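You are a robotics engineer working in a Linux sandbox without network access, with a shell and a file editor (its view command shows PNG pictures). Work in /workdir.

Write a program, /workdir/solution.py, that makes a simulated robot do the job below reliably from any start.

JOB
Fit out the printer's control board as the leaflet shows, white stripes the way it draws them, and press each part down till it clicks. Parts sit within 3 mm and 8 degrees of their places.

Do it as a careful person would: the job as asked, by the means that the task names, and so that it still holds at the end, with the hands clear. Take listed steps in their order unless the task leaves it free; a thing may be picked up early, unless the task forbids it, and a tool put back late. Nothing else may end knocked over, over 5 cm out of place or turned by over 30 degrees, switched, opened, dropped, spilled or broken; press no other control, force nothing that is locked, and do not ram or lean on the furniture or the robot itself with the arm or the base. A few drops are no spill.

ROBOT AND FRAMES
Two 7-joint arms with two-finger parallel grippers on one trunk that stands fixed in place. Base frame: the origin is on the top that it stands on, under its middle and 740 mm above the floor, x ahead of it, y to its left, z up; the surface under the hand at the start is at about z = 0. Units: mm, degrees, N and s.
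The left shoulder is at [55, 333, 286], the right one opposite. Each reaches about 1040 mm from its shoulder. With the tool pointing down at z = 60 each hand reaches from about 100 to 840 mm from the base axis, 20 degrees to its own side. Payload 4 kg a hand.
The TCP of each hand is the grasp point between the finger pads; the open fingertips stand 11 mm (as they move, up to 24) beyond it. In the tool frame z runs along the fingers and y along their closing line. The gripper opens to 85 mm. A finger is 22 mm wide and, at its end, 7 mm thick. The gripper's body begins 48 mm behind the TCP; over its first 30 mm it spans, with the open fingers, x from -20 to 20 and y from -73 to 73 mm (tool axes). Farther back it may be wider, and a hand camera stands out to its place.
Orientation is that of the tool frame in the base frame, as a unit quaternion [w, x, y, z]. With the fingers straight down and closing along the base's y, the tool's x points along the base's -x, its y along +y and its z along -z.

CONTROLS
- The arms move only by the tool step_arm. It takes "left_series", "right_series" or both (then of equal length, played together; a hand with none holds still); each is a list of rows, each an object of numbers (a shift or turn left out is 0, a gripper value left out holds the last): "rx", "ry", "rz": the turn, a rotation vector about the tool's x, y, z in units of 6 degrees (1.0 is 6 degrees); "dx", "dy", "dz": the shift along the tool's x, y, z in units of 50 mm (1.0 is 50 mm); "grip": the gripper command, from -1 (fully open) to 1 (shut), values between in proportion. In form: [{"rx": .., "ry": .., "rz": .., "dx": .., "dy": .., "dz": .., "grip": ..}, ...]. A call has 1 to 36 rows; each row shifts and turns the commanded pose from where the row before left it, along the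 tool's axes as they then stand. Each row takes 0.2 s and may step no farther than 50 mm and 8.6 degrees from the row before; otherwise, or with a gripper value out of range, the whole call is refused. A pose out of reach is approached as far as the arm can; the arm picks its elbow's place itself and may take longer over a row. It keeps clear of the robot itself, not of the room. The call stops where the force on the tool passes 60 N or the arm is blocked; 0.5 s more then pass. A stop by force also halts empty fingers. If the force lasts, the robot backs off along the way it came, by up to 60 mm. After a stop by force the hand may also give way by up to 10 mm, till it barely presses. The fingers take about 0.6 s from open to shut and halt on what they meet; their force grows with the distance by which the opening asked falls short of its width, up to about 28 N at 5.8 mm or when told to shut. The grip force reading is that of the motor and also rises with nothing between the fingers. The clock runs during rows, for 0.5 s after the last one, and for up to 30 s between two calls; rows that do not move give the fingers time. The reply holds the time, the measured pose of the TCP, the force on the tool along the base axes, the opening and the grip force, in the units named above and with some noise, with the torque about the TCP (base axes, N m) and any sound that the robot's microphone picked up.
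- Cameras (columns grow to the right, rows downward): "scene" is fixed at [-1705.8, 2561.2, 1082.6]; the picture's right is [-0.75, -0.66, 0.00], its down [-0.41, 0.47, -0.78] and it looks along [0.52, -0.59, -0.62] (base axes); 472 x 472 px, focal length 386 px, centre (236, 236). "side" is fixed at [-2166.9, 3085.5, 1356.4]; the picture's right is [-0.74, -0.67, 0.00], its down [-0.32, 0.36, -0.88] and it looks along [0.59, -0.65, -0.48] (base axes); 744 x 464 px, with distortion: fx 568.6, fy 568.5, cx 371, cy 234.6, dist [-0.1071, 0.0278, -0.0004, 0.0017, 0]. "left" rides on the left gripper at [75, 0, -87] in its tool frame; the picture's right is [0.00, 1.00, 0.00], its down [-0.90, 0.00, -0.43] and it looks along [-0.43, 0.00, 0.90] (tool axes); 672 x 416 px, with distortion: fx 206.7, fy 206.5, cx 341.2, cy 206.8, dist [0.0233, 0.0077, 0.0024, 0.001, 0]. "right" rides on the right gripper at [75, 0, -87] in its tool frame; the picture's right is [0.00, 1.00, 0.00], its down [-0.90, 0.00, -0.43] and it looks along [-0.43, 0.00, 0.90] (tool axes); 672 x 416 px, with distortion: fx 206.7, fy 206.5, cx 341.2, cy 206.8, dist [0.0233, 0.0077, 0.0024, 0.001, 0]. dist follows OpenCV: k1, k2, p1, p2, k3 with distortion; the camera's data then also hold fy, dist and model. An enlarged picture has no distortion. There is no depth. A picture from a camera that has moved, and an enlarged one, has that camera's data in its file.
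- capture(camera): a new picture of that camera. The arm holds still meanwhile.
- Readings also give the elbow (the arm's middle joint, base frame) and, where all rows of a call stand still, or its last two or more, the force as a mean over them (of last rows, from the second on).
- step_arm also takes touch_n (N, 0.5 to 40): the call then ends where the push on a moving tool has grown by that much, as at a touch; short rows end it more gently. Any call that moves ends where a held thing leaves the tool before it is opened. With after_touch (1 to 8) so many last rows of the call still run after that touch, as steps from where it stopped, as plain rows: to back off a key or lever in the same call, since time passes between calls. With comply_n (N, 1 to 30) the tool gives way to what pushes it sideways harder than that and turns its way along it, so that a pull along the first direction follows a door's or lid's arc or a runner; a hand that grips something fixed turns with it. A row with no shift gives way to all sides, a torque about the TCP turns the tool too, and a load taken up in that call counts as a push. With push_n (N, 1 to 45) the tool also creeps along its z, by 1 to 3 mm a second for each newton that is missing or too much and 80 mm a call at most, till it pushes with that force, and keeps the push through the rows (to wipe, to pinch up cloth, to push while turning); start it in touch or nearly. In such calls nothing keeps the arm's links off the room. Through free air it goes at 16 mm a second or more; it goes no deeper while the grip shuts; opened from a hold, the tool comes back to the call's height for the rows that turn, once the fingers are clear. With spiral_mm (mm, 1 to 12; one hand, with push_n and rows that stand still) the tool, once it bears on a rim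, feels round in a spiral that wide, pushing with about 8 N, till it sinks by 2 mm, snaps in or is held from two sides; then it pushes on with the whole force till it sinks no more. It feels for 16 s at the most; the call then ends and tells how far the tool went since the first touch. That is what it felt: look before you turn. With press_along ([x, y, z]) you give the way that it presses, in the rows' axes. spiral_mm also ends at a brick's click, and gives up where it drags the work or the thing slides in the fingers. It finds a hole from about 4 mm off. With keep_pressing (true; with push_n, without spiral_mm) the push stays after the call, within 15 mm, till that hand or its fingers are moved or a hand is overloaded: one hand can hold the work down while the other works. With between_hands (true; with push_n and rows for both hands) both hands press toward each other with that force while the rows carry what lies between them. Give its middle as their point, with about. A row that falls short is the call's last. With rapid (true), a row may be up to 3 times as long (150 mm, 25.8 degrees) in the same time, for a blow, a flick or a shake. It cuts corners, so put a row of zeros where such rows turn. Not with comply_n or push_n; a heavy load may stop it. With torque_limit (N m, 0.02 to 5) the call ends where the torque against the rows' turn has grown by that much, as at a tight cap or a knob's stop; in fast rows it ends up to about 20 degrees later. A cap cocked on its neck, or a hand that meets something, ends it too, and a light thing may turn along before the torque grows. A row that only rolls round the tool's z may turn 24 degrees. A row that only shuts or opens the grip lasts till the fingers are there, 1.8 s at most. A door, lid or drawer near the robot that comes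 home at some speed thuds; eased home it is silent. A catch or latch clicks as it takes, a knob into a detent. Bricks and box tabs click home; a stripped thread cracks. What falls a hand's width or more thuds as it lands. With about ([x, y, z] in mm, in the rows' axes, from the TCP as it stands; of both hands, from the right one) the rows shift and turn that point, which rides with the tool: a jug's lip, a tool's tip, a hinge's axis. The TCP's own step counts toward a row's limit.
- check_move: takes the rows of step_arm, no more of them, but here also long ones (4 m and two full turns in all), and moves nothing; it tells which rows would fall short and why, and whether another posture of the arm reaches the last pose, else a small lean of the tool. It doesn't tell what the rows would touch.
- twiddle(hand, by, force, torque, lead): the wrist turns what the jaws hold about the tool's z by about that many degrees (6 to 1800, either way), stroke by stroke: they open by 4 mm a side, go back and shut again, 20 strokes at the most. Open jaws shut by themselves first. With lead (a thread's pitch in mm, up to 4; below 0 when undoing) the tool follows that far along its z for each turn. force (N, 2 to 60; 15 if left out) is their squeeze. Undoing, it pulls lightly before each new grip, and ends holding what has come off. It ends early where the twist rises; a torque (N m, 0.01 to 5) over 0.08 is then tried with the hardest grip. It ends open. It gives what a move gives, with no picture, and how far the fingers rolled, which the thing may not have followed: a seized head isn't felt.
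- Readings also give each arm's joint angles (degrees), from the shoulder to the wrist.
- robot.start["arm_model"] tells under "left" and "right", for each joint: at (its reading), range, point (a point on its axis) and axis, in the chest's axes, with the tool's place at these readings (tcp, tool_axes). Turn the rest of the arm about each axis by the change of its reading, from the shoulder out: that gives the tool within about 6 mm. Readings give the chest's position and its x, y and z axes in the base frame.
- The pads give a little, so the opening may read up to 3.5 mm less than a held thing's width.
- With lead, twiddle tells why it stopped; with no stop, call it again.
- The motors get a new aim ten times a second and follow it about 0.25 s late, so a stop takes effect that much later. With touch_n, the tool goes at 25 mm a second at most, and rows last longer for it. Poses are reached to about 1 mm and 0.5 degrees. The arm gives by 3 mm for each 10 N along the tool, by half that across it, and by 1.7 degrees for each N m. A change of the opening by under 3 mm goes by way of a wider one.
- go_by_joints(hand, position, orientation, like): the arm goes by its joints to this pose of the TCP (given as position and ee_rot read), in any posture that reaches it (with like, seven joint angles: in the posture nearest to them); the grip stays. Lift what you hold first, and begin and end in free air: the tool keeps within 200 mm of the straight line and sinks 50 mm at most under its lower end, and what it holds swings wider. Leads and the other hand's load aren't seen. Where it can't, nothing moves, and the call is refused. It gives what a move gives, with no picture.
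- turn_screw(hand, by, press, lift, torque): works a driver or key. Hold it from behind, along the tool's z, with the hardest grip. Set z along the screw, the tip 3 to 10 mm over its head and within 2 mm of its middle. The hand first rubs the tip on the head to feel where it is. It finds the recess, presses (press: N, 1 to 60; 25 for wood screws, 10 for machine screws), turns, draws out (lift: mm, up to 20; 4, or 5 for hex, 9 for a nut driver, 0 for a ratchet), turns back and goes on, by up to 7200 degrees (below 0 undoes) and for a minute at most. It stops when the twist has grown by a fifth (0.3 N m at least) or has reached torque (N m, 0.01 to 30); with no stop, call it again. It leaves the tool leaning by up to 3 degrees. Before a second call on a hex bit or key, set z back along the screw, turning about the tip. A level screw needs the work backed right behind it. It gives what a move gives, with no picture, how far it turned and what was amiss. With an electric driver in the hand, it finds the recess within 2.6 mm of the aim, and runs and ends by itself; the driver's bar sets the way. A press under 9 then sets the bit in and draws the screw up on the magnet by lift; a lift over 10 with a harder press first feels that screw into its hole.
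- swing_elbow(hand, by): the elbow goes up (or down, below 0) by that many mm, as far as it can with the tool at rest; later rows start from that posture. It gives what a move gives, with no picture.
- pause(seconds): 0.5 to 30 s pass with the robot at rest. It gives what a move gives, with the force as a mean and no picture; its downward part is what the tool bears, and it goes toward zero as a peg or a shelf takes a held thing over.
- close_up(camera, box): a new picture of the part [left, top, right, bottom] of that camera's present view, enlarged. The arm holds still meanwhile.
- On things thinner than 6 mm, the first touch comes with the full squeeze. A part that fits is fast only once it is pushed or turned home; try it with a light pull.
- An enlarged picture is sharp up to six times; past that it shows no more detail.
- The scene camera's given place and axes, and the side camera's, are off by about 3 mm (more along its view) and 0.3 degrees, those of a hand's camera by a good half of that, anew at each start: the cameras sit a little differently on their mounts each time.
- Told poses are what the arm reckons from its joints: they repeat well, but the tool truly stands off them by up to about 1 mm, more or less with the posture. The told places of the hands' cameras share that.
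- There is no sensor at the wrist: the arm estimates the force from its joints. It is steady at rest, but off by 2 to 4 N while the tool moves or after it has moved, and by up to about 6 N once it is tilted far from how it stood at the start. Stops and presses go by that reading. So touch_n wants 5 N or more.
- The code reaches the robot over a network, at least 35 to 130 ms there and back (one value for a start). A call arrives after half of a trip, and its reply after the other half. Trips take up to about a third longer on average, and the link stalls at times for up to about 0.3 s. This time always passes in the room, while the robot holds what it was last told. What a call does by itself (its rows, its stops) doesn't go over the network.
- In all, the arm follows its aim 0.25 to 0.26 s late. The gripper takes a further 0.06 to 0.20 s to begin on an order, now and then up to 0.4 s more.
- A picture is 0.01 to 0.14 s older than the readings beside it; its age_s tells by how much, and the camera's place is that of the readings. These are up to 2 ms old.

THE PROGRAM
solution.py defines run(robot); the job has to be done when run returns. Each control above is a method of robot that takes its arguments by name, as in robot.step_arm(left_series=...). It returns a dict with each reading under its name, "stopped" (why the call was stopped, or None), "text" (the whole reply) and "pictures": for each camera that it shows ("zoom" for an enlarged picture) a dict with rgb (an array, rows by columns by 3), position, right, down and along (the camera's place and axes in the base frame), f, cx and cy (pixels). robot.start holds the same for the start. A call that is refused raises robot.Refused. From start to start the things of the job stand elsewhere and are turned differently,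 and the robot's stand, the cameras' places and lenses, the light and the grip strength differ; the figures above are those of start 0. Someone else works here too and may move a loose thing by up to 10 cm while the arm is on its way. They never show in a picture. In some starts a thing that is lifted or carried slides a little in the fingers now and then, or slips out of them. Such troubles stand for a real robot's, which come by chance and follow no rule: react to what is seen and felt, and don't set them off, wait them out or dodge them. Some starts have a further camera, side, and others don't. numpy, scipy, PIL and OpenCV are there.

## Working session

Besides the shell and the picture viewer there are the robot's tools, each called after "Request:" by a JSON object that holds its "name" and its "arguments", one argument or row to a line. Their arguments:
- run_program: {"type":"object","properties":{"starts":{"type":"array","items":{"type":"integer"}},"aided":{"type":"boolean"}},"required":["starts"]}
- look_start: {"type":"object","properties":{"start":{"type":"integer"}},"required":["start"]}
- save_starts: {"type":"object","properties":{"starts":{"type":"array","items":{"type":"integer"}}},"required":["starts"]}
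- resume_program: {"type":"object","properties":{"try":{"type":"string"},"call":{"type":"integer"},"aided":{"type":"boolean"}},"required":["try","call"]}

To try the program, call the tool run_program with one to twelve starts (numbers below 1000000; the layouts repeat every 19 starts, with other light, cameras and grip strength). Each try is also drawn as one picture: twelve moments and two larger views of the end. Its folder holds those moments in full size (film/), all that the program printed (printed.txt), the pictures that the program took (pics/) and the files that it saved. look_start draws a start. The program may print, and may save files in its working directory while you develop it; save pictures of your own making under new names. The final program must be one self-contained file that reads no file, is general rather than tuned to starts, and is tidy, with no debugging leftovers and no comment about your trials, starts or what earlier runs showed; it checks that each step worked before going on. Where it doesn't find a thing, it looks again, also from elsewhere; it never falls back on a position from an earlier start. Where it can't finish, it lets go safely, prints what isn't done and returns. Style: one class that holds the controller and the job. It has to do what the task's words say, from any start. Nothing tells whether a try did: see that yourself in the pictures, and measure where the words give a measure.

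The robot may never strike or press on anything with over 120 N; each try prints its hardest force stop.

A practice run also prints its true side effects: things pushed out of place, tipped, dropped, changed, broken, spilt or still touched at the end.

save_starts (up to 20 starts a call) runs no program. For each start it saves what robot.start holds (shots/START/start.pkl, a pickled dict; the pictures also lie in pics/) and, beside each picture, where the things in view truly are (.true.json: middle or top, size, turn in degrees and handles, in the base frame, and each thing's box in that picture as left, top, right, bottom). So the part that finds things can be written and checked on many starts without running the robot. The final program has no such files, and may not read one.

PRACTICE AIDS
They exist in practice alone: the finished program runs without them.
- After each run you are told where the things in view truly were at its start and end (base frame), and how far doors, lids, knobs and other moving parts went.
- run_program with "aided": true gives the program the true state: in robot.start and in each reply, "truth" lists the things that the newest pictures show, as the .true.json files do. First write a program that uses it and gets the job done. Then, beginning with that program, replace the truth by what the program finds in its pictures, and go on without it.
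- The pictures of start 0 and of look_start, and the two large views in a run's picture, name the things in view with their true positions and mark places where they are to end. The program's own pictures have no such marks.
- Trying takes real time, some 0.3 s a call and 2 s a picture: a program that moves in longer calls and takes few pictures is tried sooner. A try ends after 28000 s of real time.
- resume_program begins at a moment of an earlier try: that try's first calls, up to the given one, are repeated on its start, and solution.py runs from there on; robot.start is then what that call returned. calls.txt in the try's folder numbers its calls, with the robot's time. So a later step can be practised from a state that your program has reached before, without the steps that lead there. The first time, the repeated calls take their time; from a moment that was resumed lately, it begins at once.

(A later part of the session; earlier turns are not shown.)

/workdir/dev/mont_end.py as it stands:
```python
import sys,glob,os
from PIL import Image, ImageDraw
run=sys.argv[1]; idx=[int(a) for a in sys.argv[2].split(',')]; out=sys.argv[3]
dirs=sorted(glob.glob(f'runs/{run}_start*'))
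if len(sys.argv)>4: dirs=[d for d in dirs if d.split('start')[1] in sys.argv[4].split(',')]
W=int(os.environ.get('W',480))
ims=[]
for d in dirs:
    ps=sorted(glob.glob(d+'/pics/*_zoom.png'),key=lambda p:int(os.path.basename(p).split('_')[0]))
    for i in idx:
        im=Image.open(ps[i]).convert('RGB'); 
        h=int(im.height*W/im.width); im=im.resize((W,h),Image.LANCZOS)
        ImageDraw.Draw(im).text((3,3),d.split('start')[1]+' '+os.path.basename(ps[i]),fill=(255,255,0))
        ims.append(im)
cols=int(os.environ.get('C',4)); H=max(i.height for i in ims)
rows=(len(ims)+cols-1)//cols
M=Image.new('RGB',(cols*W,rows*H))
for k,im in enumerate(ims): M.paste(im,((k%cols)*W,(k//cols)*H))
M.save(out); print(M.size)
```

View /tmp/m1.png

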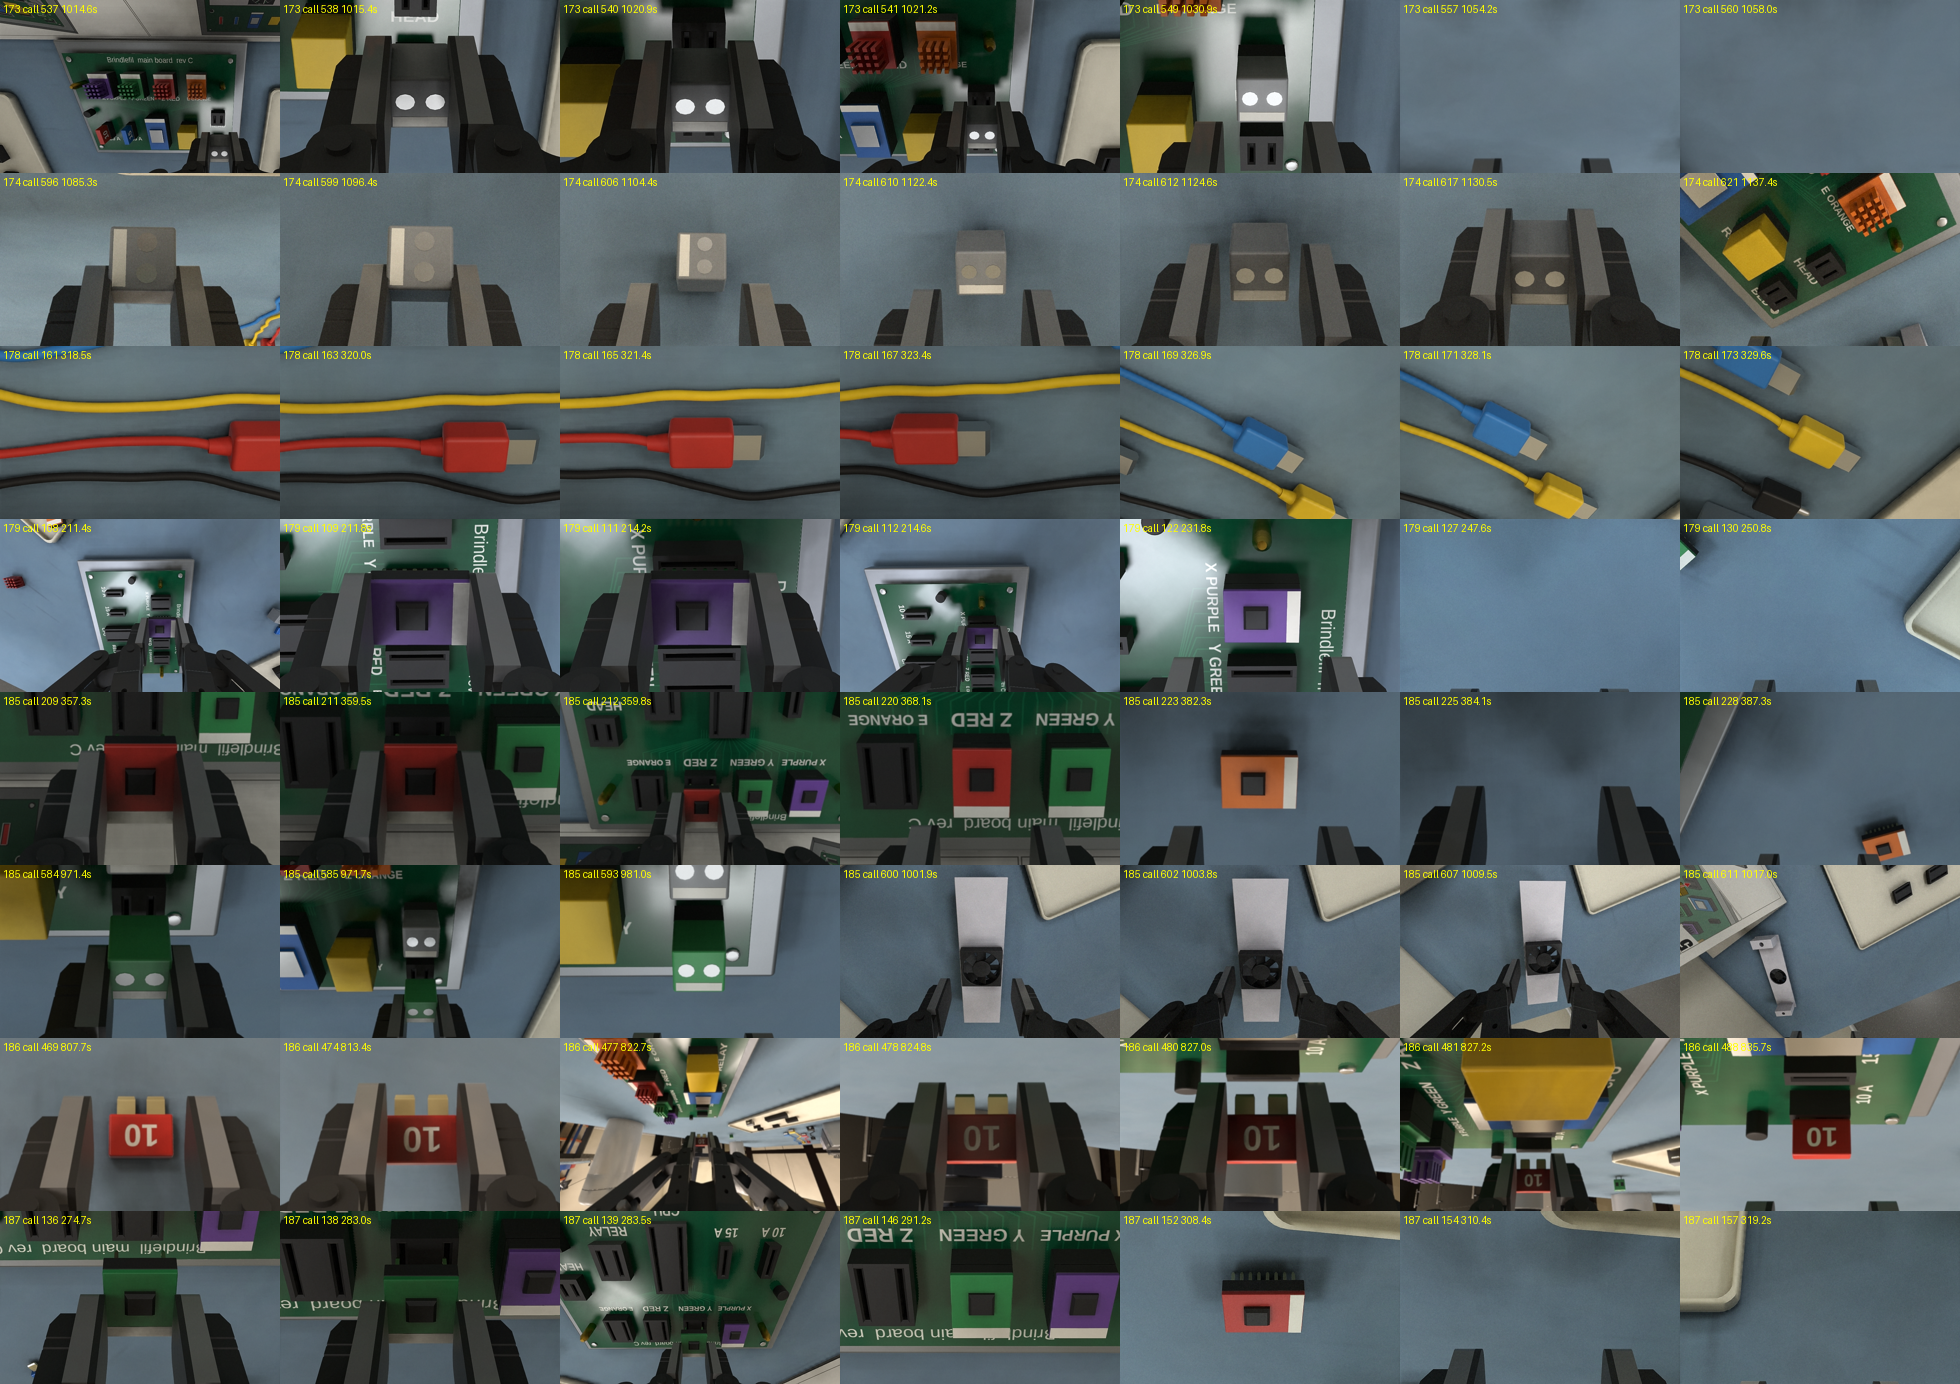

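Request:
{"name": "run_program", "arguments": {
  "starts": [189,190,196,191,192,193,194,195]
}}

```text
start 189: the program ran to its end; ended at 1393 s after 738 calls; force stops 0; side effects: none; picture: runs/034_start189/film.png
truly, at the start (base frame, mm): control board middle [458.0, 150.0, 21.0], turned -90.0 degrees; purple motor driver middle [282.0, 248.0, 7.0], turned 147.0 degrees; green motor driver middle [351.0, 268.0, 7.0], turned 173.0 degrees; red motor driver middle [490.0, 352.0, 7.0], turned 24.0 degrees; orange motor driver middle [166.0, 259.0, 7.0], turned 162.0 degrees; processor module middle [386.0, -156.0, 11.0], turned -88.0 degrees; bed relay middle [420.0, 18.0, 12.0], turned 78.0 degrees; blue fuse middle [314.0, 129.0, 3.0], turned -127.0 degrees; red fuse middle [357.0, 27.0, 3.0], turned 11.0 degrees; green terminal plug middle [296.0, 74.0, 12.0], turned -25.0 degrees; grey terminal plug middle [448.0, -117.0, 16.0], turned 27.0 degrees; purple heat sink middle [518.0, 403.0, 7.0], turned -116.0 degrees; green heat sink middle [287.0, 209.0, 7.0], turned 180.0 degrees; red heat sink middle [339.0, 188.0, 7.0], turned 126.0 degrees; orange heat sink middle [195.0, 155.0, 7.0], turned 10.0 degrees; fan bridge middle [608.0, 578.0, 24.0], turned 21.0 degrees
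truly, at the end (base frame, mm): control board middle [458.0, 150.0, 21.0], turned -90.0 degrees; purple motor driver middle [488.0, 198.0, 32.0], turned -90.0 degrees; green motor driver middle [488.0, 166.0, 32.0], turned -90.0 degrees; red motor driver middle [488.0, 134.0, 32.0], turned -90.0 degrees; processor module middle [431.0, 150.0, 32.0], turned -90.0 degrees; bed relay middle [431.0, 114.0, 37.0], turned 90.0 degrees; blue fuse middle [432.0, 184.0, 35.0], turned 90.0 degrees; red fuse middle [431.0, 212.0, 34.0], turned 90.0 degrees; green terminal plug middle [416.0, 80.0, 36.0], turned -91.0 degrees; grey terminal plug middle [450.0, 80.0, 37.0], turned -90.0 degrees; purple heat sink middle [486.0, 198.0, 44.0], turned 90.0 degrees; green heat sink middle [486.0, 166.0, 44.0], turned 90.0 degrees; red heat sink middle [486.0, 134.0, 44.0], turned -90.0 degrees; fan bridge middle [488.0, 150.0, 46.0], turned -90.0 degrees; blue lead middle [363.0, -590.0, 3.0]
All parts are fitted and have clicked.

start 190: the program ran to its end; ended at 858 s after 514 calls; force stops 0; side effects: none; picture: runs/034_start190/film.png
truly, at the start (base frame, mm): control board middle [348.0, 462.0, 21.0], turned 57.0 degrees; purple motor driver middle [490.0, 369.0, 7.0], turned 169.0 degrees; green motor driver middle [425.0, 868.0, 7.0], turned 173.0 degrees; red motor driver middle [401.0, 651.0, 11.0], turned 23.0 degrees; orange motor driver middle [213.0, 657.0, 7.0], turned -109.0 degrees; processor module middle [347.0, 301.0, 7.0], turned -136.0 degrees; bed relay middle [165.0, 103.0, 12.0], turned -19.0 degrees; blue fuse middle [468.0, 314.0, 3.0], turned 63.0 degrees; red fuse middle [296.0, 177.0, 7.0], turned -142.0 degrees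; green terminal plug middle [426.0, 311.0, 12.0], turned 111.0 degrees; grey terminal plug middle [355.0, 168.0, 16.0], turned -129.0 degrees; purple heat sink middle [507.0, 706.0, 7.0], turned -12.0 degrees; green heat sink middle [175.0, 595.0, 7.0], turned -137.0 degrees; red heat sink middle [245.0, 827.0, 7.0], turned 139.0 degrees; orange heat sink middle [337.0, 846.0, 7.0], turned -125.0 degrees; fan bridge middle [594.0, 814.0, 24.0], turned 103.0 degrees
truly, at the end (base frame, mm): control board middle [348.0, 463.0, 21.0], turned 57.0 degrees; purple motor driver middle [297.0, 439.0, 32.0], turned 57.0 degrees; green motor driver middle [314.0, 465.0, 32.0], turned 57.0 degrees; red motor driver middle [331.0, 492.0, 32.0], turned 57.0 degrees; orange motor driver middle [349.0, 519.0, 32.0], turned 57.0 degrees; processor module middle [371.0, 448.0, 32.0], turned 57.0 degrees; bed relay middle [390.0, 478.0, 37.0], turned 57.0 degrees; blue fuse middle [352.0, 419.0, 34.0], turned -123.0 degrees; red fuse middle [337.0, 396.0, 34.0], turned -123.0 degrees; green terminal plug middle [421.0, 498.0, 36.0], turned 58.0 degrees; grey terminal plug middle [393.0, 517.0, 37.0], turned 57.0 degrees; purple heat sink middle [298.0, 438.0, 44.0], turned -123.0 degrees; green heat sink middle [316.0, 464.0, 44.0], turned -123.0 degrees; red heat sink middle [333.0, 491.0, 44.0], turned 57.0 degrees; orange heat sink middle [350.0, 518.0, 44.0], turned -123.0 degrees; fan bridge middle [323.0, 479.0, 46.0], turned -123.0 degrees
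All parts are fitted and have clicked.

start 196: the program ran to its end; ended at 1006 s after 589 calls; force stops 0; side effects: none; picture: runs/034_start196/film.png
truly, at the start (base frame, mm): control board middle [339.0, 82.0, 21.0], turned -17.0 degrees; purple motor driver middle [294.0, 277.0, 11.0], turned -2.0 degrees; green motor driver middle [437.0, 354.0, 15.0], turned 103.0 degrees; red motor driver middle [563.0, 471.0, 7.0], turned 76.0 degrees; orange motor driver middle [359.0, 291.0, 11.0], turned 89.0 degrees; processor module middle [283.0, -291.0, 7.0], turned -119.0 degrees; bed relay middle [229.0, -170.0, 16.0], turned -157.0 degrees; blue fuse middle [439.0, -47.0, 3.0], turned 20.0 degrees; purple heat sink middle [183.0, 160.0, 7.0], turned 132.0 degrees; green heat sink middle [179.0, 208.0, 7.0], turned 164.0 degrees; red heat sink middle [169.0, 10.0, 7.0], turned 18.0 degrees; orange heat sink middle [309.0, 207.0, 7.0], turned -45.0 degrees; fan bridge middle [576.0, 396.0, 24.0], turned 179.0 degrees; board leaflet middle [576.0, 100.0, 133.0], turned -90.0 degrees; right module tray middle [328.0, -143.0, 7.0], turned -89.0 degrees; left module tray middle [331.0, 337.0, 7.0], turned -92.0 degrees
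truly, at the end (base frame, mm): control board middle [338.0, 82.0, 21.0], turned -17.0 degrees; purple motor driver middle [301.0, 125.0, 32.0], turned -17.0 degrees; green motor driver middle [332.0, 115.0, 32.0], turned -18.0 degrees; red motor driver middle [362.0, 106.0, 32.0], turned -17.0 degrees; orange motor driver middle [393.0, 96.0, 32.0], turned -17.0 degrees; processor module middle [330.0, 56.0, 32.0], turned -17.0 degrees; bed relay middle [364.0, 45.0, 37.0], turned -17.0 degrees; blue fuse middle [297.0, 66.0, 34.0], turned 163.0 degrees; green terminal plug middle [393.0, 21.0, 36.0], turned -17.0 degrees; grey terminal plug middle [402.0, 53.0, 37.0], turned -17.0 degrees; orange heat sink middle [392.0, 94.0, 44.0], turned -17.0 degrees; fan bridge middle [347.0, 110.0, 46.0], turned 163.0 degrees; blue lead middle [313.0, -640.0, 3.0]; yellow lead middle [337.0, -580.0, 3.0]; red lead middle [361.0, -640.0, 3.0]
All parts are fitted and have clicked.

start 191: the program ran to its end; ended at 1730 s after 902 calls; force stops 0; side effects: none; picture: runs/034_start191/film.png
truly, at the start (base frame, mm): control board middle [464.0, 18.0, 21.0], turned -89.0 degrees; red motor driver middle [325.0, 87.0, 7.0], turned -67.0 degrees; orange motor driver middle [299.0, 137.0, 7.0], turned 142.0 degrees; processor module middle [287.0, 11.0, 7.0], turned -97.0 degrees; bed relay middle [571.0, -283.0, 12.0], turned -172.0 degrees; red fuse middle [337.0, -10.0, 3.0], turned 27.0 degrees; purple heat sink middle [651.0, 267.0, 7.0], turned 25.0 degrees; orange heat sink middle [333.0, 453.0, 7.0], turned -30.0 degrees; fan bridge middle [573.0, 422.0, 24.0], turned -127.0 degrees; left module tray middle [368.0, 300.0, 7.0], turned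 -90.0 degrees; right module tray middle [391.0, -184.0, 7.0], turned -93.0 degrees; board leaflet middle [632.0, 21.0, 133.0], turned -89.0 degrees; black plug middle [435.0, -380.0, 8.0], turned 0.0 degrees; yellow plug middle [387.0, -378.0, 8.0], turned 0.0 degrees; blue plug middle [363.0, -428.0, 8.0], turned 0.0 degrees; red plug middle [411.0, -508.0, 8.0], turned 0.0 degrees
truly, at the end (base frame, mm): control board middle [464.0, 18.0, 21.0], turned -89.0 degrees; green motor driver middle [494.0, 34.0, 32.0], turned -89.0 degrees; red motor driver middle [494.0, 2.0, 32.0], turned -89.0 degrees; processor module middle [437.0, 17.0, 32.0], turned -89.0 degrees; bed relay middle [437.0, -19.0, 37.0], turned 91.0 degrees; blue fuse middle [437.0, 51.0, 34.0], turned -87.0 degrees; red fuse middle [436.0, 79.0, 34.0], turned 91.0 degrees; green terminal plug middle [423.0, -53.0, 37.0], turned -89.0 degrees; grey terminal plug middle [456.0, -52.0, 37.0], turned -89.0 degrees; purple heat sink middle [491.0, 66.0, 44.0], turned -179.0 degrees; orange heat sink middle [493.0, -30.0, 44.0], turned -89.0 degrees; fan bridge middle [494.0, 18.0, 46.0], turned -89.0 degrees
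All parts are fitted and have clicked.

start 192: the program ran to its end; ended at 1214 s after 670 calls; force stops 0; side effects: none; picture: runs/034_start192/film.png
truly, at the start (base frame, mm): control board middle [364.0, 113.0, 21.0], turned -91.0 degrees; purple motor driver middle [231.0, 193.0, 7.0], turned -109.0 degrees; green motor driver middle [608.0, 453.0, 7.0], turned -36.0 degrees; red motor driver middle [561.0, 439.0, 7.0], turned 47.0 degrees; orange motor driver middle [244.0, 321.0, 14.0], turned 176.0 degrees; processor module middle [86.0, -48.0, 7.0], turned 145.0 degrees; bed relay middle [214.0, 62.0, 12.0], turned 38.0 degrees; blue fuse middle [255.0, 8.0, 3.0], turned 164.0 degrees; red fuse middle [150.0, 49.0, 3.0], turned -75.0 degrees; grey terminal plug middle [178.0, 141.0, 12.0], turned -1.0 degrees; green heat sink middle [305.0, 504.0, 7.0], turned 142.0 degrees; red heat sink middle [285.0, 253.0, 7.0], turned -139.0 degrees; fan bridge middle [438.0, 460.0, 24.0], turned -90.0 degrees; board leaflet middle [532.0, 111.0, 133.0], turned -91.0 degrees; right module tray middle [268.0, -100.0, 7.0], turned -90.0 degrees; left module tray middle [271.0, 388.0, 7.0], turned -95.0 degrees
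truly, at the end (base frame, mm): control board middle [364.0, 113.0, 21.0], turned -91.0 degrees; purple motor driver middle [394.0, 161.0, 32.0], turned -91.0 degrees; green motor driver middle [394.0, 129.0, 32.0], turned -91.0 degrees; red motor driver middle [394.0, 97.0, 32.0], turned -91.0 degrees; orange motor driver middle [393.0, 65.0, 32.0], turned -91.0 degrees; processor module middle [337.0, 113.0, 32.0], turned -91.0 degrees; bed relay middle [337.0, 77.0, 37.0], turned 89.0 degrees; blue fuse middle [337.0, 147.0, 34.0], turned 89.0 degrees; red fuse middle [338.0, 175.0, 34.0], turned 90.0 degrees; green terminal plug middle [321.0, 44.0, 37.0], turned -90.0 degrees; grey terminal plug middle [354.0, 43.0, 37.0], turned -90.0 degrees; green heat sink middle [392.0, 129.0, 44.0], turned -1.0 degrees; red heat sink middle [392.0, 97.0, 44.0], turned -91.0 degrees; fan bridge middle [394.0, 113.0, 46.0], turned -90.0 degrees; blue lead middle [263.0, -590.0, 3.0]; yellow lead middle [287.0, -530.0, 3.0]
All parts are fitted and have clicked.

start 193: the program ran to its end; ended at 798 s after 413 calls; force stops 0; side effects: none; picture: runs/034_start193/film.png
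truly, at the start (base frame, mm): control board middle [189.0, -31.0, 21.0], turned 93.0 degrees; purple motor driver middle [327.0, 59.0, 7.0], turned -173.0 degrees; green motor driver middle [388.0, 205.0, 11.0], turned 123.0 degrees; red motor driver middle [253.0, 302.0, 11.0], turned -143.0 degrees; orange motor driver middle [429.0, -52.0, 7.0], turned -150.0 degrees; processor module middle [359.0, -177.0, 15.0], turned 175.0 degrees; bed relay middle [306.0, -371.0, 12.0], turned -15.0 degrees; red fuse middle [211.0, -181.0, 9.0], turned 177.0 degrees; green terminal plug middle [393.0, -305.0, 16.0], turned -41.0 degrees; grey terminal plug middle [211.0, -290.0, 12.0], turned 131.0 degrees; purple heat sink middle [331.0, 361.0, 7.0], turned 122.0 degrees; green heat sink middle [418.0, 67.0, 7.0], turned -71.0 degrees; red heat sink middle [399.0, 297.0, 11.0], turned -174.0 degrees; orange heat sink middle [267.0, 430.0, 7.0], turned -151.0 degrees; fan bridge middle [314.0, 118.0, 24.0], turned -4.0 degrees; black plug middle [385.0, -430.0, 8.0], turned 0.0 degrees
truly, at the end (base frame, mm): control board middle [189.0, -31.0, 21.0], turned 93.0 degrees; purple motor driver middle [322.0, 113.0, 7.0], turned -171.0 degrees; green motor driver middle [388.0, 205.0, 11.0], turned 123.0 degrees; red motor driver middle [253.0, 302.0, 11.0], turned -143.0 degrees; orange motor driver middle [429.0, -52.0, 7.0], turned -150.0 degrees; processor module middle [359.0, -177.0, 15.0], turned 175.0 degrees; bed relay middle [306.0, -371.0, 12.0], turned -15.0 degrees; red fuse middle [211.0, -181.0, 9.0], turned 177.0 degrees; green terminal plug middle [393.0, -305.0, 16.0], turned -41.0 degrees; grey terminal plug middle [211.0, -290.0, 12.0], turned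 131.0 degrees; purple heat sink middle [331.0, 361.0, 7.0], turned 122.0 degrees; green heat sink middle [418.0, 67.0, 7.0], turned -71.0 degrees; red heat sink middle [399.0, 297.0, 11.0], turned -174.0 degrees; orange heat sink middle [267.0, 430.0, 7.0], turned -151.0 degrees; fan bridge middle [314.0, 118.0, 24.0], turned -4.0 degrees; blue lead middle [313.0, -740.0, 3.0]
Not fitted: purple motor driver, green motor driver, red motor driver, orange motor driver, purple heat sink, green heat sink, red heat sink, orange heat sink, blue processor module, yellow relay, red fuse, blue fuse, grey terminal plug, green terminal plug, pale fan bridge.

start 194: the program ran to its end; ended at 1128 s after 644 calls; force stops 0; side effects: none; picture: runs/034_start194/film.png
truly, at the start (base frame, mm): control board middle [417.0, 102.0, 21.0], turned -90.0 degrees; purple motor driver middle [281.0, 15.0, 7.0], turned -78.0 degrees; green motor driver middle [273.0, 197.0, 7.0], turned -129.0 degrees; orange motor driver middle [399.0, 331.0, 11.0], turned -142.0 degrees; processor module middle [215.0, 147.0, 7.0], turned 129.0 degrees; bed relay middle [219.0, 63.0, 12.0], turned 90.0 degrees; blue fuse middle [402.0, -203.0, 11.0], turned 1.0 degrees; red fuse middle [352.0, -71.0, 7.0], turned -89.0 degrees; green terminal plug middle [305.0, 55.0, 12.0], turned -29.0 degrees; grey terminal plug middle [293.0, -272.0, 12.0], turned 89.0 degrees; purple heat sink middle [289.0, 477.0, 7.0], turned 21.0 degrees; green heat sink middle [223.0, 286.0, 11.0], turned -101.0 degrees; red heat sink middle [191.0, 257.0, 7.0], turned -29.0 degrees; fan bridge middle [554.0, 422.0, 24.0], turned 51.0 degrees; board leaflet middle [586.0, 102.0, 133.0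], turned -90.0 degrees; right module tray middle [292.0, -161.0, 7.0], turned -89.0 degrees
truly, at the end (base frame, mm): control board middle [418.0, 102.0, 21.0], turned -90.0 degrees; purple motor driver middle [448.0, 150.0, 32.0], turned -90.0 degrees; green motor driver middle [448.0, 118.0, 32.0], turned -90.0 degrees; red motor driver middle [448.0, 86.0, 32.0], turned -90.0 degrees; orange motor driver middle [448.0, 54.0, 32.0], turned -90.0 degrees; processor module middle [391.0, 102.0, 32.0], turned -90.0 degrees; bed relay middle [391.0, 66.0, 38.0], turned 90.0 degrees; blue fuse middle [391.0, 136.0, 34.0], turned 91.0 degrees; red fuse middle [391.0, 164.0, 34.0], turned -90.0 degrees; green terminal plug middle [376.0, 32.0, 36.0], turned -90.0 degrees; grey terminal plug middle [409.0, 32.0, 37.0], turned -90.0 degrees; purple heat sink middle [446.0, 150.0, 44.0], turned -90.0 degrees; green heat sink middle [446.0, 118.0, 44.0], turned 180.0 degrees; fan bridge middle [448.0, 102.0, 46.0], turned -90.0 degrees; blue lead middle [313.0, -640.0, 3.0]; yellow lead middle [337.0, -580.0, 3.0]
All parts are fitted and have clicked.

start 195: the program ran to its end; ended at 924 s after 553 calls; force stops 0; side effects: none; picture: runs/034_start195/film.png
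truly, at the start (base frame, mm): control board middle [458.0, -50.0, 21.0], turned -90.0 degrees; purple motor driver middle [429.0, 375.0, 7.0], turned 68.0 degrees; green motor driver middle [387.0, 150.0, 11.0], turned 81.0 degrees; red motor driver middle [362.0, 328.0, 7.0], turned -114.0 degrees; orange motor driver middle [327.0, 57.0, 7.0], turned 26.0 degrees; processor module middle [423.0, -384.0, 15.0], turned 160.0 degrees; bed relay middle [174.0, -157.0, 12.0], turned 72.0 degrees; blue fuse middle [334.0, -165.0, 3.0], turned -120.0 degrees; red fuse middle [181.0, -8.0, 3.0], turned 103.0 degrees; green terminal plug middle [438.0, -186.0, 12.0], turned -54.0 degrees; grey terminal plug middle [225.0, -176.0, 12.0], turned -156.0 degrees; purple heat sink middle [304.0, 96.0, 7.0], turned -155.0 degrees; green heat sink middle [417.0, 194.0, 11.0], turned 155.0 degrees; red heat sink middle [282.0, -89.0, 7.0], turned -106.0 degrees; orange heat sink middle [303.0, -18.0, 7.0], turned 7.0 degrees; fan bridge middle [556.0, 316.0, 24.0], turned -63.0 degrees
truly, at the end (base frame, mm): control board middle [458.0, -50.0, 21.0], turned -90.0 degrees; purple motor driver middle [488.0, -2.0, 32.0], turned -89.0 degrees; green motor driver middle [488.0, -34.0, 32.0], turned -90.0 degrees; red motor driver middle [488.0, -66.0, 32.0], turned -90.0 degrees; orange motor driver middle [488.0, -98.0, 32.0], turned -90.0 degrees; processor module middle [431.0, -50.0, 32.0], turned -90.0 degrees; bed relay middle [431.0, -86.0, 37.0], turned 90.0 degrees; blue fuse middle [432.0, -16.0, 34.0], turned 91.0 degrees; red fuse middle [432.0, 12.0, 34.0], turned 90.0 degrees; green terminal plug middle [417.0, -120.0, 37.0], turned -90.0 degrees; grey terminal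 plug middle [450.0, -120.0, 37.0], turned -89.0 degrees; purple heat sink middle [486.0, -2.0, 44.0], turned -90.0 degrees; green heat sink middle [486.0, -34.0, 44.0], turned -90.0 degrees; red heat sink middle [486.0, -66.0, 44.0], turned 90.0 degrees; orange heat sink middle [486.0, -98.0, 44.0], turned 90.0 degrees; fan bridge middle [488.0, -50.0, 46.0], turned -90.0 degrees
All parts are fitted and have clicked.
```

```bash
cd /workdir && awk '{printf "%s:%d:%s ", $1,$2,substr($4,1,2)}' runs/034_start193/calls.txt | cut -c 800-6000; N=$(ls runs/034_start193/pics/*_zoom.png | wc -l); echo; echo $N; W=240 C=8 python dev/mont_end.py 034 $(seq -s, 72 $((N>152?151:N-1))) /tmp/m1.png 193; sed -n 1761,1826p solution.py; sed -n 1897,2086p solution.py; sed -n 2206,2271p solution.py
```

```text
 89:156:go 90:156:cl 91:162:go 92:162:cl 93:171:go 94:171:cl 95:175:go 96:175:cl 97:178:go 98:178:cl 99:182:go 100:184:go 101:188:go 102:193:go 103:195:go 104:195:cl 105:197:go 106:199:go 107:201:go 108:203:go 109:203:cl 110:205:go 111:205:cl 112:208:go 113:208:cl 114:210:go 115:210:cl 116:212:go 117:214:go 118:214:cl 119:217:go 120:222:go 121:223:go 122:223:cl 123:227:go 124:228:go 125:228:cl 126:231:go 127:235:go 128:235:cl 129:239:go 130:241:go 131:243:go 132:243:cl 133:246:go 134:248:go 135:250:go 136:250:cl 137:255:go 138:255:cl 139:263:go 140:263:cl 141:268:st 142:271:go 143:274:go 144:274:cl 145:275:st 146:277:go 147:277:cl 148:279:go 149:282:go 150:283:st 151:283:cl 152:283:cl 153:283:cl 154:283:cl 155:287:go 156:287:cl 157:287:cl 158:287:cl 159:287:cl 160:295:go 161:295:cl 162:295:cl 163:295:cl 164:295:cl 165:298:go 166:298:cl 167:298:cl 168:298:cl 169:298:cl 170:302:go 171:306:go 172:321:go 173:321:cl 174:321:cl 175:321:cl 176:321:cl 177:324:go 178:324:cl 179:324:cl 180:324:cl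 181:324:cl 182:333:go 183:333:cl 184:333:cl 185:333:cl 186:333:cl 187:336:go 188:336:cl 189:336:cl 190:336:cl 191:336:cl 192:362:go 193:362:cl 194:363:go 195:363:cl 196:365:go 197:365:cl 198:371:go 199:375:go 200:375:cl 201:377:go 202:378:cl 203:383:go 204:387:go 205:391:go 206:394:go 207:396:go 208:396:cl 209:396:cl 210:396:cl 211:396:cl 212:399:go 213:399:cl 214:399:cl 215:399:cl 216:399:cl 217:408:go 218:408:cl 219:408:cl 220:408:cl 221:408:cl 222:411:go 223:411:cl 224:411:cl 225:411:cl 226:411:cl 227:414:go 228:417:go 229:431:go 230:431:cl 231:431:cl 232:431:cl 233:432:cl 234:435:go 235:435:cl 236:435:cl 237:435:cl 238:435:cl 239:443:go 240:443:cl 241:443:cl 242:443:cl 243:443:cl 244:446:go 245:446:cl 246:446:cl 247:446:cl 248:447:cl 249:468:go 250:470:go 251:470:cl 252:472:go 253:474:go 254:474:cl 255:477:go 256:481:go 257:485:go 258:487:go 259:487:cl 260:493:go 261:497:go 262:499:go 263:499:cl 264:502:go 265:508:go 266:508:cl 267:509:go 268:509:cl 269:513:go 270:513:cl 271:516:go 272:516:cl 273:519:go 274:519:cl 275:523:go 276:523:cl 277:530:go 278:533:go 279:533:cl 280:536:go 281:541:go 282:541:cl 283:541:cl 284:541:cl 285:541:cl 286:545:go 287:545:cl 288:545:cl 289:545:cl 290:545:cl 291:553:go 292:553:cl 293:553:cl 294:553:cl 295:553:cl 296:556:go 297:556:cl 298:556:cl 299:556:cl 300:557:cl 301:560:go 302:564:go 303:576:go 304:576:cl 305:576:cl 306:577:cl 307:577:cl 308:579:go 309:579:cl 310:579:cl 311:579:cl 312:579:cl 313:588:go 314:588:cl 315:588:cl 316:588:cl 317:589:cl 318:591:go 319:592:cl 320:592:cl 321:592:cl 322:592:cl 323:616:go 324:616:cl 325:618:go 326:618:cl 327:625:go 328:625:cl 329:629:go 330:633:go 331:636:go 332:642:go 333:643:go 334:643:cl 335:646:go 336:648:go 337:648:cl 338:650:go 339:650:cl 340:654:go 341:656:go 342:662:go 343:665:go 344:665:cl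 345:668:go 346:672:go 347:675:go 348:677:go 349:677:cl 350:680:go 351:686:go 352:686:cl 353:688:go 354:688:cl 355:689:go 356:690:cl 357:692:go 358:702:go 359:702:cl 360:702:cl 361:702:cl 362:702:cl 363:706:go 364:706:cl 365:706:cl 366:706:cl 367:706:cl 368:714:go 369:714:cl 370:714:cl 371:714:cl 372:714:cl 373:717:go 374:717:cl 375:717:cl 376:717:cl 377:718:cl 378:721:go 379:725:go 380:731:go 381:731:cl 382:731:cl 383:731:cl 384:731:cl 385:734:go 386:734:cl 387:734:cl 388:734:cl 389:734:cl 390:743:go 391:743:cl 392:743:cl 393:743:cl 394:743:cl 395:746:go 396:746:cl 397:746:cl 398:746:cl 399:746:cl 400:771:go 401:771:cl 402:773:go 403:773:cl 404:780:go 405:784:go 406:786:go 407:788:go 408:788:cl 409:790:go 410:790:cl 411:794:go 412:794:cl 413:797:go 

240
(1920, 1480)
    def stages(self, part, near):
        """Poses on the bench at which a part may be set down: each with its own cost and that of each grasp there."""
        ways, spots, yaws = part.kind.grasps, self.free_spots(part, near), range(0, 360, 30)
        if not len(spots):
            return []
        axes = np.array([turn(Z, yaw) @ DOWN @ turn(Y, lean) for yaw in yaws for lean in range(-60, 61, 15)])
        tools = np.array([pose(spot + 14 * Z - rotation @ (0, 0, 18), rotation) for spot in spots for rotation in axes])
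        bench = self.fixtures.pop('bench')
        obstacles, self.fixtures['bench'] = self.obstacles(without=[part]), bench
        room = np.minimum(*(clearance(self.hand_bodies(self.backed_off(tools, distance), ways.widths.max(), PLAY),
                                      obstacles, 20.0) for distance in (0, HOVER)))
        table = np.array([self.arm_costs(hand, tools, obstacles) + np.where(room < 8, np.inf, 1 - room / 20) for hand in HANDS])
        table = table.reshape(len(HANDS), len(spots), len(axes)).transpose(1, 0, 2).astype(np.float32)
        far = (np.linalg.norm(spots - near, axis=1) + np.linalg.norm(spots - self.board[:3, 3], axis=1)) / 500
        found = []
        for rest, wobble in part.kind.rests:
            fingers = self.finger_costs(rest @ ways.tools, ways.widths, solids(bench.shape, pose(), bench.margin)) + self.brushing(part, rest)
            some = np.flatnonzero(np.isfinite(fingers))
            for yaw in yaws if len(some) else ():
                frame = pose(rotation=turn(Z, yaw)) @ rest
                nearest = ((frame @ ways.tools[some])[:, :3, :3].reshape(-1, 9) @ axes.reshape(-1, 9).T).argmax(1)
                found.append(Record(frames=np.array([shifted(frame, spot) for spot in spots]), own=wobble + far, grasps=some,
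                                    costs=table[..., nearest] + fingers[some].astype(np.float32)))
        return found

    def plan(self, part, first, near, seat=True):
        """The best next move of a part, or None. first is what each grasp costs to begin with.

        A move goes to the part's seat, if seat and the leaflet's order allow it, or else to the bench,
        where the part is turned over or taken anew.
        """
        ways, seat = part.kind.grasps, seat and all(other.fitted for other in self.parts if other.step < part.step)
        seated = np.array([self.reach_costs(part, self.board @ part.seat @ same) for same in part.kind.turns])
        seated[..., ~ways.fitting] = np.inf
        onward = seated.min(0) + ways.costs
        first = first + np.where(part.shunned < 9, part.shunned, np.inf) + [[0.4 * (hand != self.working)] for hand in HANDS]
        penalty, now = STAGE_COST * (1 + part.staged / 2), onward + (0 if seat else np.inf)
        targets = np.zeros((*first.shape, 4, 4))
        if not (first + now).min() < (first + ways.costs).min() + onward.min() + penalty:
            for stage in 3 * self.stages(part, near):
                worth = (stage.costs + onward[:, stage.grasps]).min((1, 2)) + stage.own + penalty
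                total = stage.costs + worth[:, None, None] + ways.costs[stage.grasps]
                rows, columns = np.nonzero(total.min(0) < now[:, stage.grasps])
                now[rows, stage.grasps[columns]] = total.min(0)[rows, columns]
                targets[rows, stage.grasps[columns]] = stage.frames[total.argmin(0)[rows, columns]]
                onward = np.minimum(onward, now)
        row, grasp = np.unravel_index((first + now).argmin(), first.shape)
        move = Record(hand=HANDS[row], grasp=grasp, cost=(first + now)[row, grasp],
                      stage=targets[row, grasp] if targets[row, grasp].any() else None,
                      turned=part.kind.turns[seated[:, row, grasp].argmin()])
        return move if np.isfinite(move.cost) else None

    @staticmethod
    def shun(part, hand, tool):
        """Makes grasps of a part that are turned like this tool pose (in the part's frame) dearer for a hand."""
        alike = np.einsum('nij,ij->n', part.kind.grasps.tools[:, :3, :3], tool[:3, :3]) > 2.8
        part.shunned = part.shunned + np.outer([2.0 * (one == hand) + 0.5 for one in HANDS], alike)

    # -------------------------------------------------------------- checking from close by

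    def view_of(self, hand, part, frame):
        """A close picture of where a part should be."""
        looks = part.kind.looks
        return self.explain(self.look_at(hand, carry(frame, looks.middle + (looks.size + 14) * (CORNERS - 0.5))), [part])

    def sight(self, hand, part, frame, reach=2.5):
    def check_board(self, hand, point, size):
        """Fits the board's pose to a picture of the patch round a point. Tells whether the board is still there."""
        fitted = [part for part in self.parts if part.fitted]
        view = self.explain(self.look_at(hand, point + size * (CORNERS - 0.5) * (1, 1, 0)), fitted)
        fits = []
        for offset in (0 * X, X, -X, Y, -Y):
            fits.append(refine([view], self.board_model(), self.board @ pose(2.5 * offset), (2, 2, 0.5, 0.1, 0.1, 0.7),
                               (3, 2, 1.5, 1, 0.6), view.occluders))
            if fits[0][1] > 0.68:
                break
        frame, support = max(fits, key=lambda fit: fit[1])
        if support > 0.4:
            self.place_board(pose(frame[:3, 3], aligning(frame[:3, 2], Z) @ frame[:3, :3]))
        return support > 0.4

    def find_board(self, hand):
        """Looks for the board from higher up, after it has been moved."""
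        for _ in range(2):
            self.slide(hand, self.backed_off(self.aim[hand], 70))
            column, row = project(self.camera(hand, self.tool(hand)), self.board[:3, 3]).clip((210, 130), (462, 286))
            view = self.explain(self.zoom(hand, (column - 210, row - 130, column + 210, row + 130)))
            frame = self.find_flat([view], self.board_model())
            if frame is not None:
                self.place_board(frame)
                return True
        return False

    # -------------------------------------------------------------- picking up and setting down

    def in_the_way(self, part):
        """A loose neighbour that has to be taken away before the fingers can get at a part, or None."""
        if not part.stuck or np.isfinite(self.reach_costs(part, part.frame)).any():
            return None
        loose = [(apart(part.frame, other.frame)[0], other) for other in self.parts
                 if other is not part and other.frame is not None and not other.fitted]
        for distance, other in sorted(loose, key=lambda one: one[0]):
            if (distance < 55 + other.kind.solid.size.max() / 2 and np.isfinite(self.reach_costs(other, other.frame)).any()
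                    and (part.stuck > 3 or np.isfinite(self.reach_costs(part, part.frame, other)).any())):
                return other
        return None

    def pick(self, part):
        """Takes a part up in a hold that leads on to its seat."""
        if not part.stripe_seen and part.frame[2, 2] > -0.2:
            self.read_stripe(part)
        move = self.plan(part, self.reach_costs(part, part.frame), part.frame[:3, 3])
        if move is None:
            if part.stuck:
                self.nudge(part)
                part.shunned = 0.0
            part.stuck += 1
            self.look_again(part)
            return
        hand, grasp, width = move.hand, part.kind.grasps.tools[move.grasp], part.kind.grasps.widths[move.grasp]
        planned, hover = part.frame, self.backed_off(part.frame @ grasp, HOVER)
        self.use(hand)
        self.set_gap(hand, width + PLAY)
        if not self.travel(hand, hover):
            self.shun(part, hand, grasp)
            return
        for distance, pace, reach in ((18, 10, 2.5), (0, 3, 1.2)):
            seen = self.sight(hand, part, part.frame, reach)
            part.stripe_seen |= seen.stripe_seen
            gone = seen.firm < (0.58 if distance and seen.colours < 0.3 else 0.4)
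            part.frame = part.frame if gone else seen.frame
            off, turned = apart(planned, part.frame)
            if gone or off > 4 or turned > 8:
                self.slide(hand, hover)
                if gone:
                    self.look_again(part)
                    if part.frame is not None and apart(planned, part.frame)[0] < 6:
                        self.shun(part, hand, grasp)
                return
            target = self.backed_off(part.frame @ grasp, distance)
            above = lowest(target, fingertip_corners(width)) - lowest(part.frame, part.kind.solid.corners)
            if not self.slide(hand, shifted(target, -(above + 0.7) * (above < 1.2) * Z), pace, touch_n=8):
                break
        if apart(part.frame @ grasp, self.tool(hand))[0] < 3 and self.take(hand, part, grasp, width):
            return
        self.slide(hand, self.backed_off(self.aim[hand], HOVER), 10)
        self.shun(part, hand, grasp)
        self.look_again(part)

    def take(self, hand, part, grasp, width):
        """Shuts the fingers on a part and lifts it. Tells whether they met it."""
        self.set_gap(hand, 0)
        if not -4.5 < self.gap(hand) - width < 2.5:
            self.set_gap(hand, width + PLAY)
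            return False
        hold = squeezed(inverse(self.tool(hand)) @ part.frame, carry(grasp, (0, 0, fingertip(width) - 5)))
        self.held[hand] = Record(part=part, hold=hold, taken=hold, width=width, gap=self.gap(hand), origin=part.frame,
                                 known=True, firm=1.0, misses=0)
        part.frame, part.merit = None, 1.0
        if self.slide(hand, shifted(self.aim[hand], 8 * Z), 4):
            self.slide(hand, self.backed_off(self.aim[hand], HOVER - 8), 10)
        self.check_hold(hand)
        return True

    def let_go(self, hand):
        """Takes the push off a part that has been set down, opens the fingers and draws them out."""
        load, here = self.held[hand], self.tool(hand)
        load.part.frame = here @ load.hold
        self.slide(hand, shifted(here, (self.aim[hand][:3, 3] - here[:3, 3]).clip(-0.8, 0.8)), 2)
        self.set_gap(hand, load.width + PLAY)
        self.held[hand] = None
        self.slide(hand, self.backed_off(self.aim[hand], 12), 4)
        self.slide(hand, self.backed_off(self.aim[hand], HOVER - 12), 12)

    def set_down(self, hand, frame):
        """Sets the held part down on the bench at a pose, and sees how it has come to rest."""
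        load = self.held[hand]
        part, known = load.part, load.known
        if not self.travel(hand, self.backed_off(frame @ inverse(load.hold), HOVER)):
            self.shun(part, hand, inverse(load.hold))
            load.misses += 1
            return
        if known and not self.check_hold(hand):
            return
        target = frame @ inverse(load.hold)
        if self.slide(hand, shifted(target, (6 if known else 25) * Z), 10):
            self.slide(hand, shifted(target, -(1.5 if known else 15) * Z), 1.5, touch_n=6)
        if self.still_held(hand):
            self.let_go(hand)
            seen = self.sight(hand, part, frame)
            part.frame, part.staged, part.stripe_seen = seen.frame, part.staged + 1, part.stripe_seen or seen.stripe_seen
            if seen.firm < 0.6 or not known:
                self.look_again(part)

    def put_aside(self, hand):
        """Sets the held part down at a free place, lying as it lay before."""
        load = self.held[hand]
        rest = laid_flat(load.part.kind, load.origin)
        places = [shifted(rest, spot - (*rest[:2, 3], lowest(rest, load.part.kind.solid.corners)))
                  for spot in self.free_spots(load.part, self.tool(hand)[:3, 3])[:6]] + [load.origin]
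        self.set_down(hand, places[load.misses % len(places)])

    # -------------------------------------------------------------- fitting

    def deliver(self, hand):
        """Brings the held part to its seat or, where this hold doesn't serve, to the bench."""
        load, here = self.held[hand], self.tool(hand)[:3, 3]
        part, tools, held = load.part, load.part.kind.grasps.tools, inverse(load.hold)
        unlike = np.linalg.norm(tools[:, :3, 3] - held[:3, 3], axis=1) + 25 * np.linalg.norm(tools[:, :3, :3] - held[:3, :3], axis=(1, 2))
        unlike -= unlike.min()
        first = np.where(np.outer([one == hand for one in HANDS], unlike < 2), unlike, np.inf)
        move = self.plan(part, first, here, seat=load.misses < 2) if load.known and load.misses < 5 else None
        if move is None:
            self.put_aside(hand)
        elif move.stage is not None:
            self.set_down(hand, move.stage)
        else:
            self.insert(hand, move.turned)

    def insert(self, hand, turned):
        """Lines the held part up over its seat by sight, presses it down till it clicks, and lets it go."""
        load = self.held[hand]
        part, entry = load.part, load.part.kind.entry

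        def over_seat(height):
            return shifted(self.board @ part.seat @ turned @ inverse(load.hold), height * Z)

        hover = self.backed_off(over_seat(entry + 6), HOVER - 10)
        if not self.travel(hand, hover):
            if self.still_held(hand):
                self.shun(part, hand, inverse(load.hold))
                load.misses += 1
            return
        if not self.check_board(hand, self.board[:3, 3] + PCB_TOP * Z, 200):
            load.misses += not self.find_board(hand)
            return
        if not self.check_hold(hand):
            return
        if not part.stripe_seen:
            self.shun(part, hand, inverse(load.hold))
        ready = (part.stripe_seen and self.slide(hand, over_seat(entry + 5), 10, touch_n=10) and self.check_hold(hand)
                 and self.check_board(hand, carry(self.board, part.seat[:3, 3]), 110 + 0.5 * part.kind.body.size[0])
                 and self.slide(hand, over_seat(entry + 2), 2))
        clicked = ready and self.press_in(hand, over_seat(0), entry)
        if not self.still_held(hand):
            return
        x, y, height = (self.tool(hand) - over_seat(0))[:3, 3]
        if clicked or ready and height < entry - 1.5 and math.hypot(x, y) < 2.5:
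            self.let_go(hand)
            part.turned = turned
            self.check_seat(hand, part, clicked)
        else:
            load.misses += 1
            if self.slide(hand, shifted(self.tool(hand), max(1, entry + 5 - height) * Z), 4):
                self.slide(hand, hover)

    def fit(self, part):
        """Gets one part into its seat, whatever state it is found in. Tells whether that worked."""
        surveys = self.surveys
        for _ in range(50):
            if part.fitted or part.stuck > 10 or self.surveys > surveys + 3 and part.frame is None and not self.held[self.working]:
                break
            self.leniency = 0.04 + 0.02 * (self.surveys - surveys)
            if self.still_held(self.working):
                self.deliver(self.working)
            elif part.frame is None or self.board is None:
                self.find(part)
            else:
                self.pick(self.in_the_way(part) or part)
        return part.fitted

    def find(self, part):
        """Looks for a part where it was dropped, and else over the whole bench. If in vain, it may have been mistaken for another."""
        dropped, self.dropped = self.dropped, False
        if dropped:
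            self.set_gap(self.working, 40)
        if not (dropped and self.examine(self.lost_at, [part])):
            self.survey()
        for other in self.parts:
            if part.frame is None and other.kind is part.kind and not other.fitted:
                other.sure = False

    def review(self):
        """After something was heard to come loose: looks at each fitted part that isn't covered, and presses it down again."""
        self.loosened = False
        for part in [part for part in self.parts if part.fitted]:
            point = carry(part.frame, part.kind.solid.high[:, 2].max() * Z)
            covered = any(cast(other.kind.solid, carry(inverse(other.frame), point), Z[None])[0][0] < 60
                          for other in self.parts if other.fitted and other is not part)
            hand = None if covered else self.go_and_see(point, [], 70 + part.kind.looks.size.max())
            if hand and self.check_board(hand, point, 200):
                self.check_seat(hand, part, False)

    def work(self):
        """Takes the leaflet's steps in their order, as far as they succeed."""
        for hand in HANDS:
            x, y, _ = self.tool(hand)[:3, 3]
            self.slide(hand, pose((min(x, 420), y, 360), DOWN), 40)
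        self.survey()
        for _ in range(2 * len(self.parts)):
            waiting = [part for part in self.parts if not part.fitted]
            if not waiting or not self.fit(waiting[0]):
                break
            if self.loosened:
                self.review()

    def clear_up(self):
        """Puts down what is still held, and takes both hands out of the way."""
        for hand in HANDS:
            for _ in range(5):
                if self.still_held(hand):
                    self.put_aside(hand)
        for hand in HANDS:
            self.park(hand)


def run(robot):
    fitter = BoardFitter(robot)
    for stage in (fitter.work, fitter.clear_up):
        try:
            stage()
        except Exception as trouble:
```

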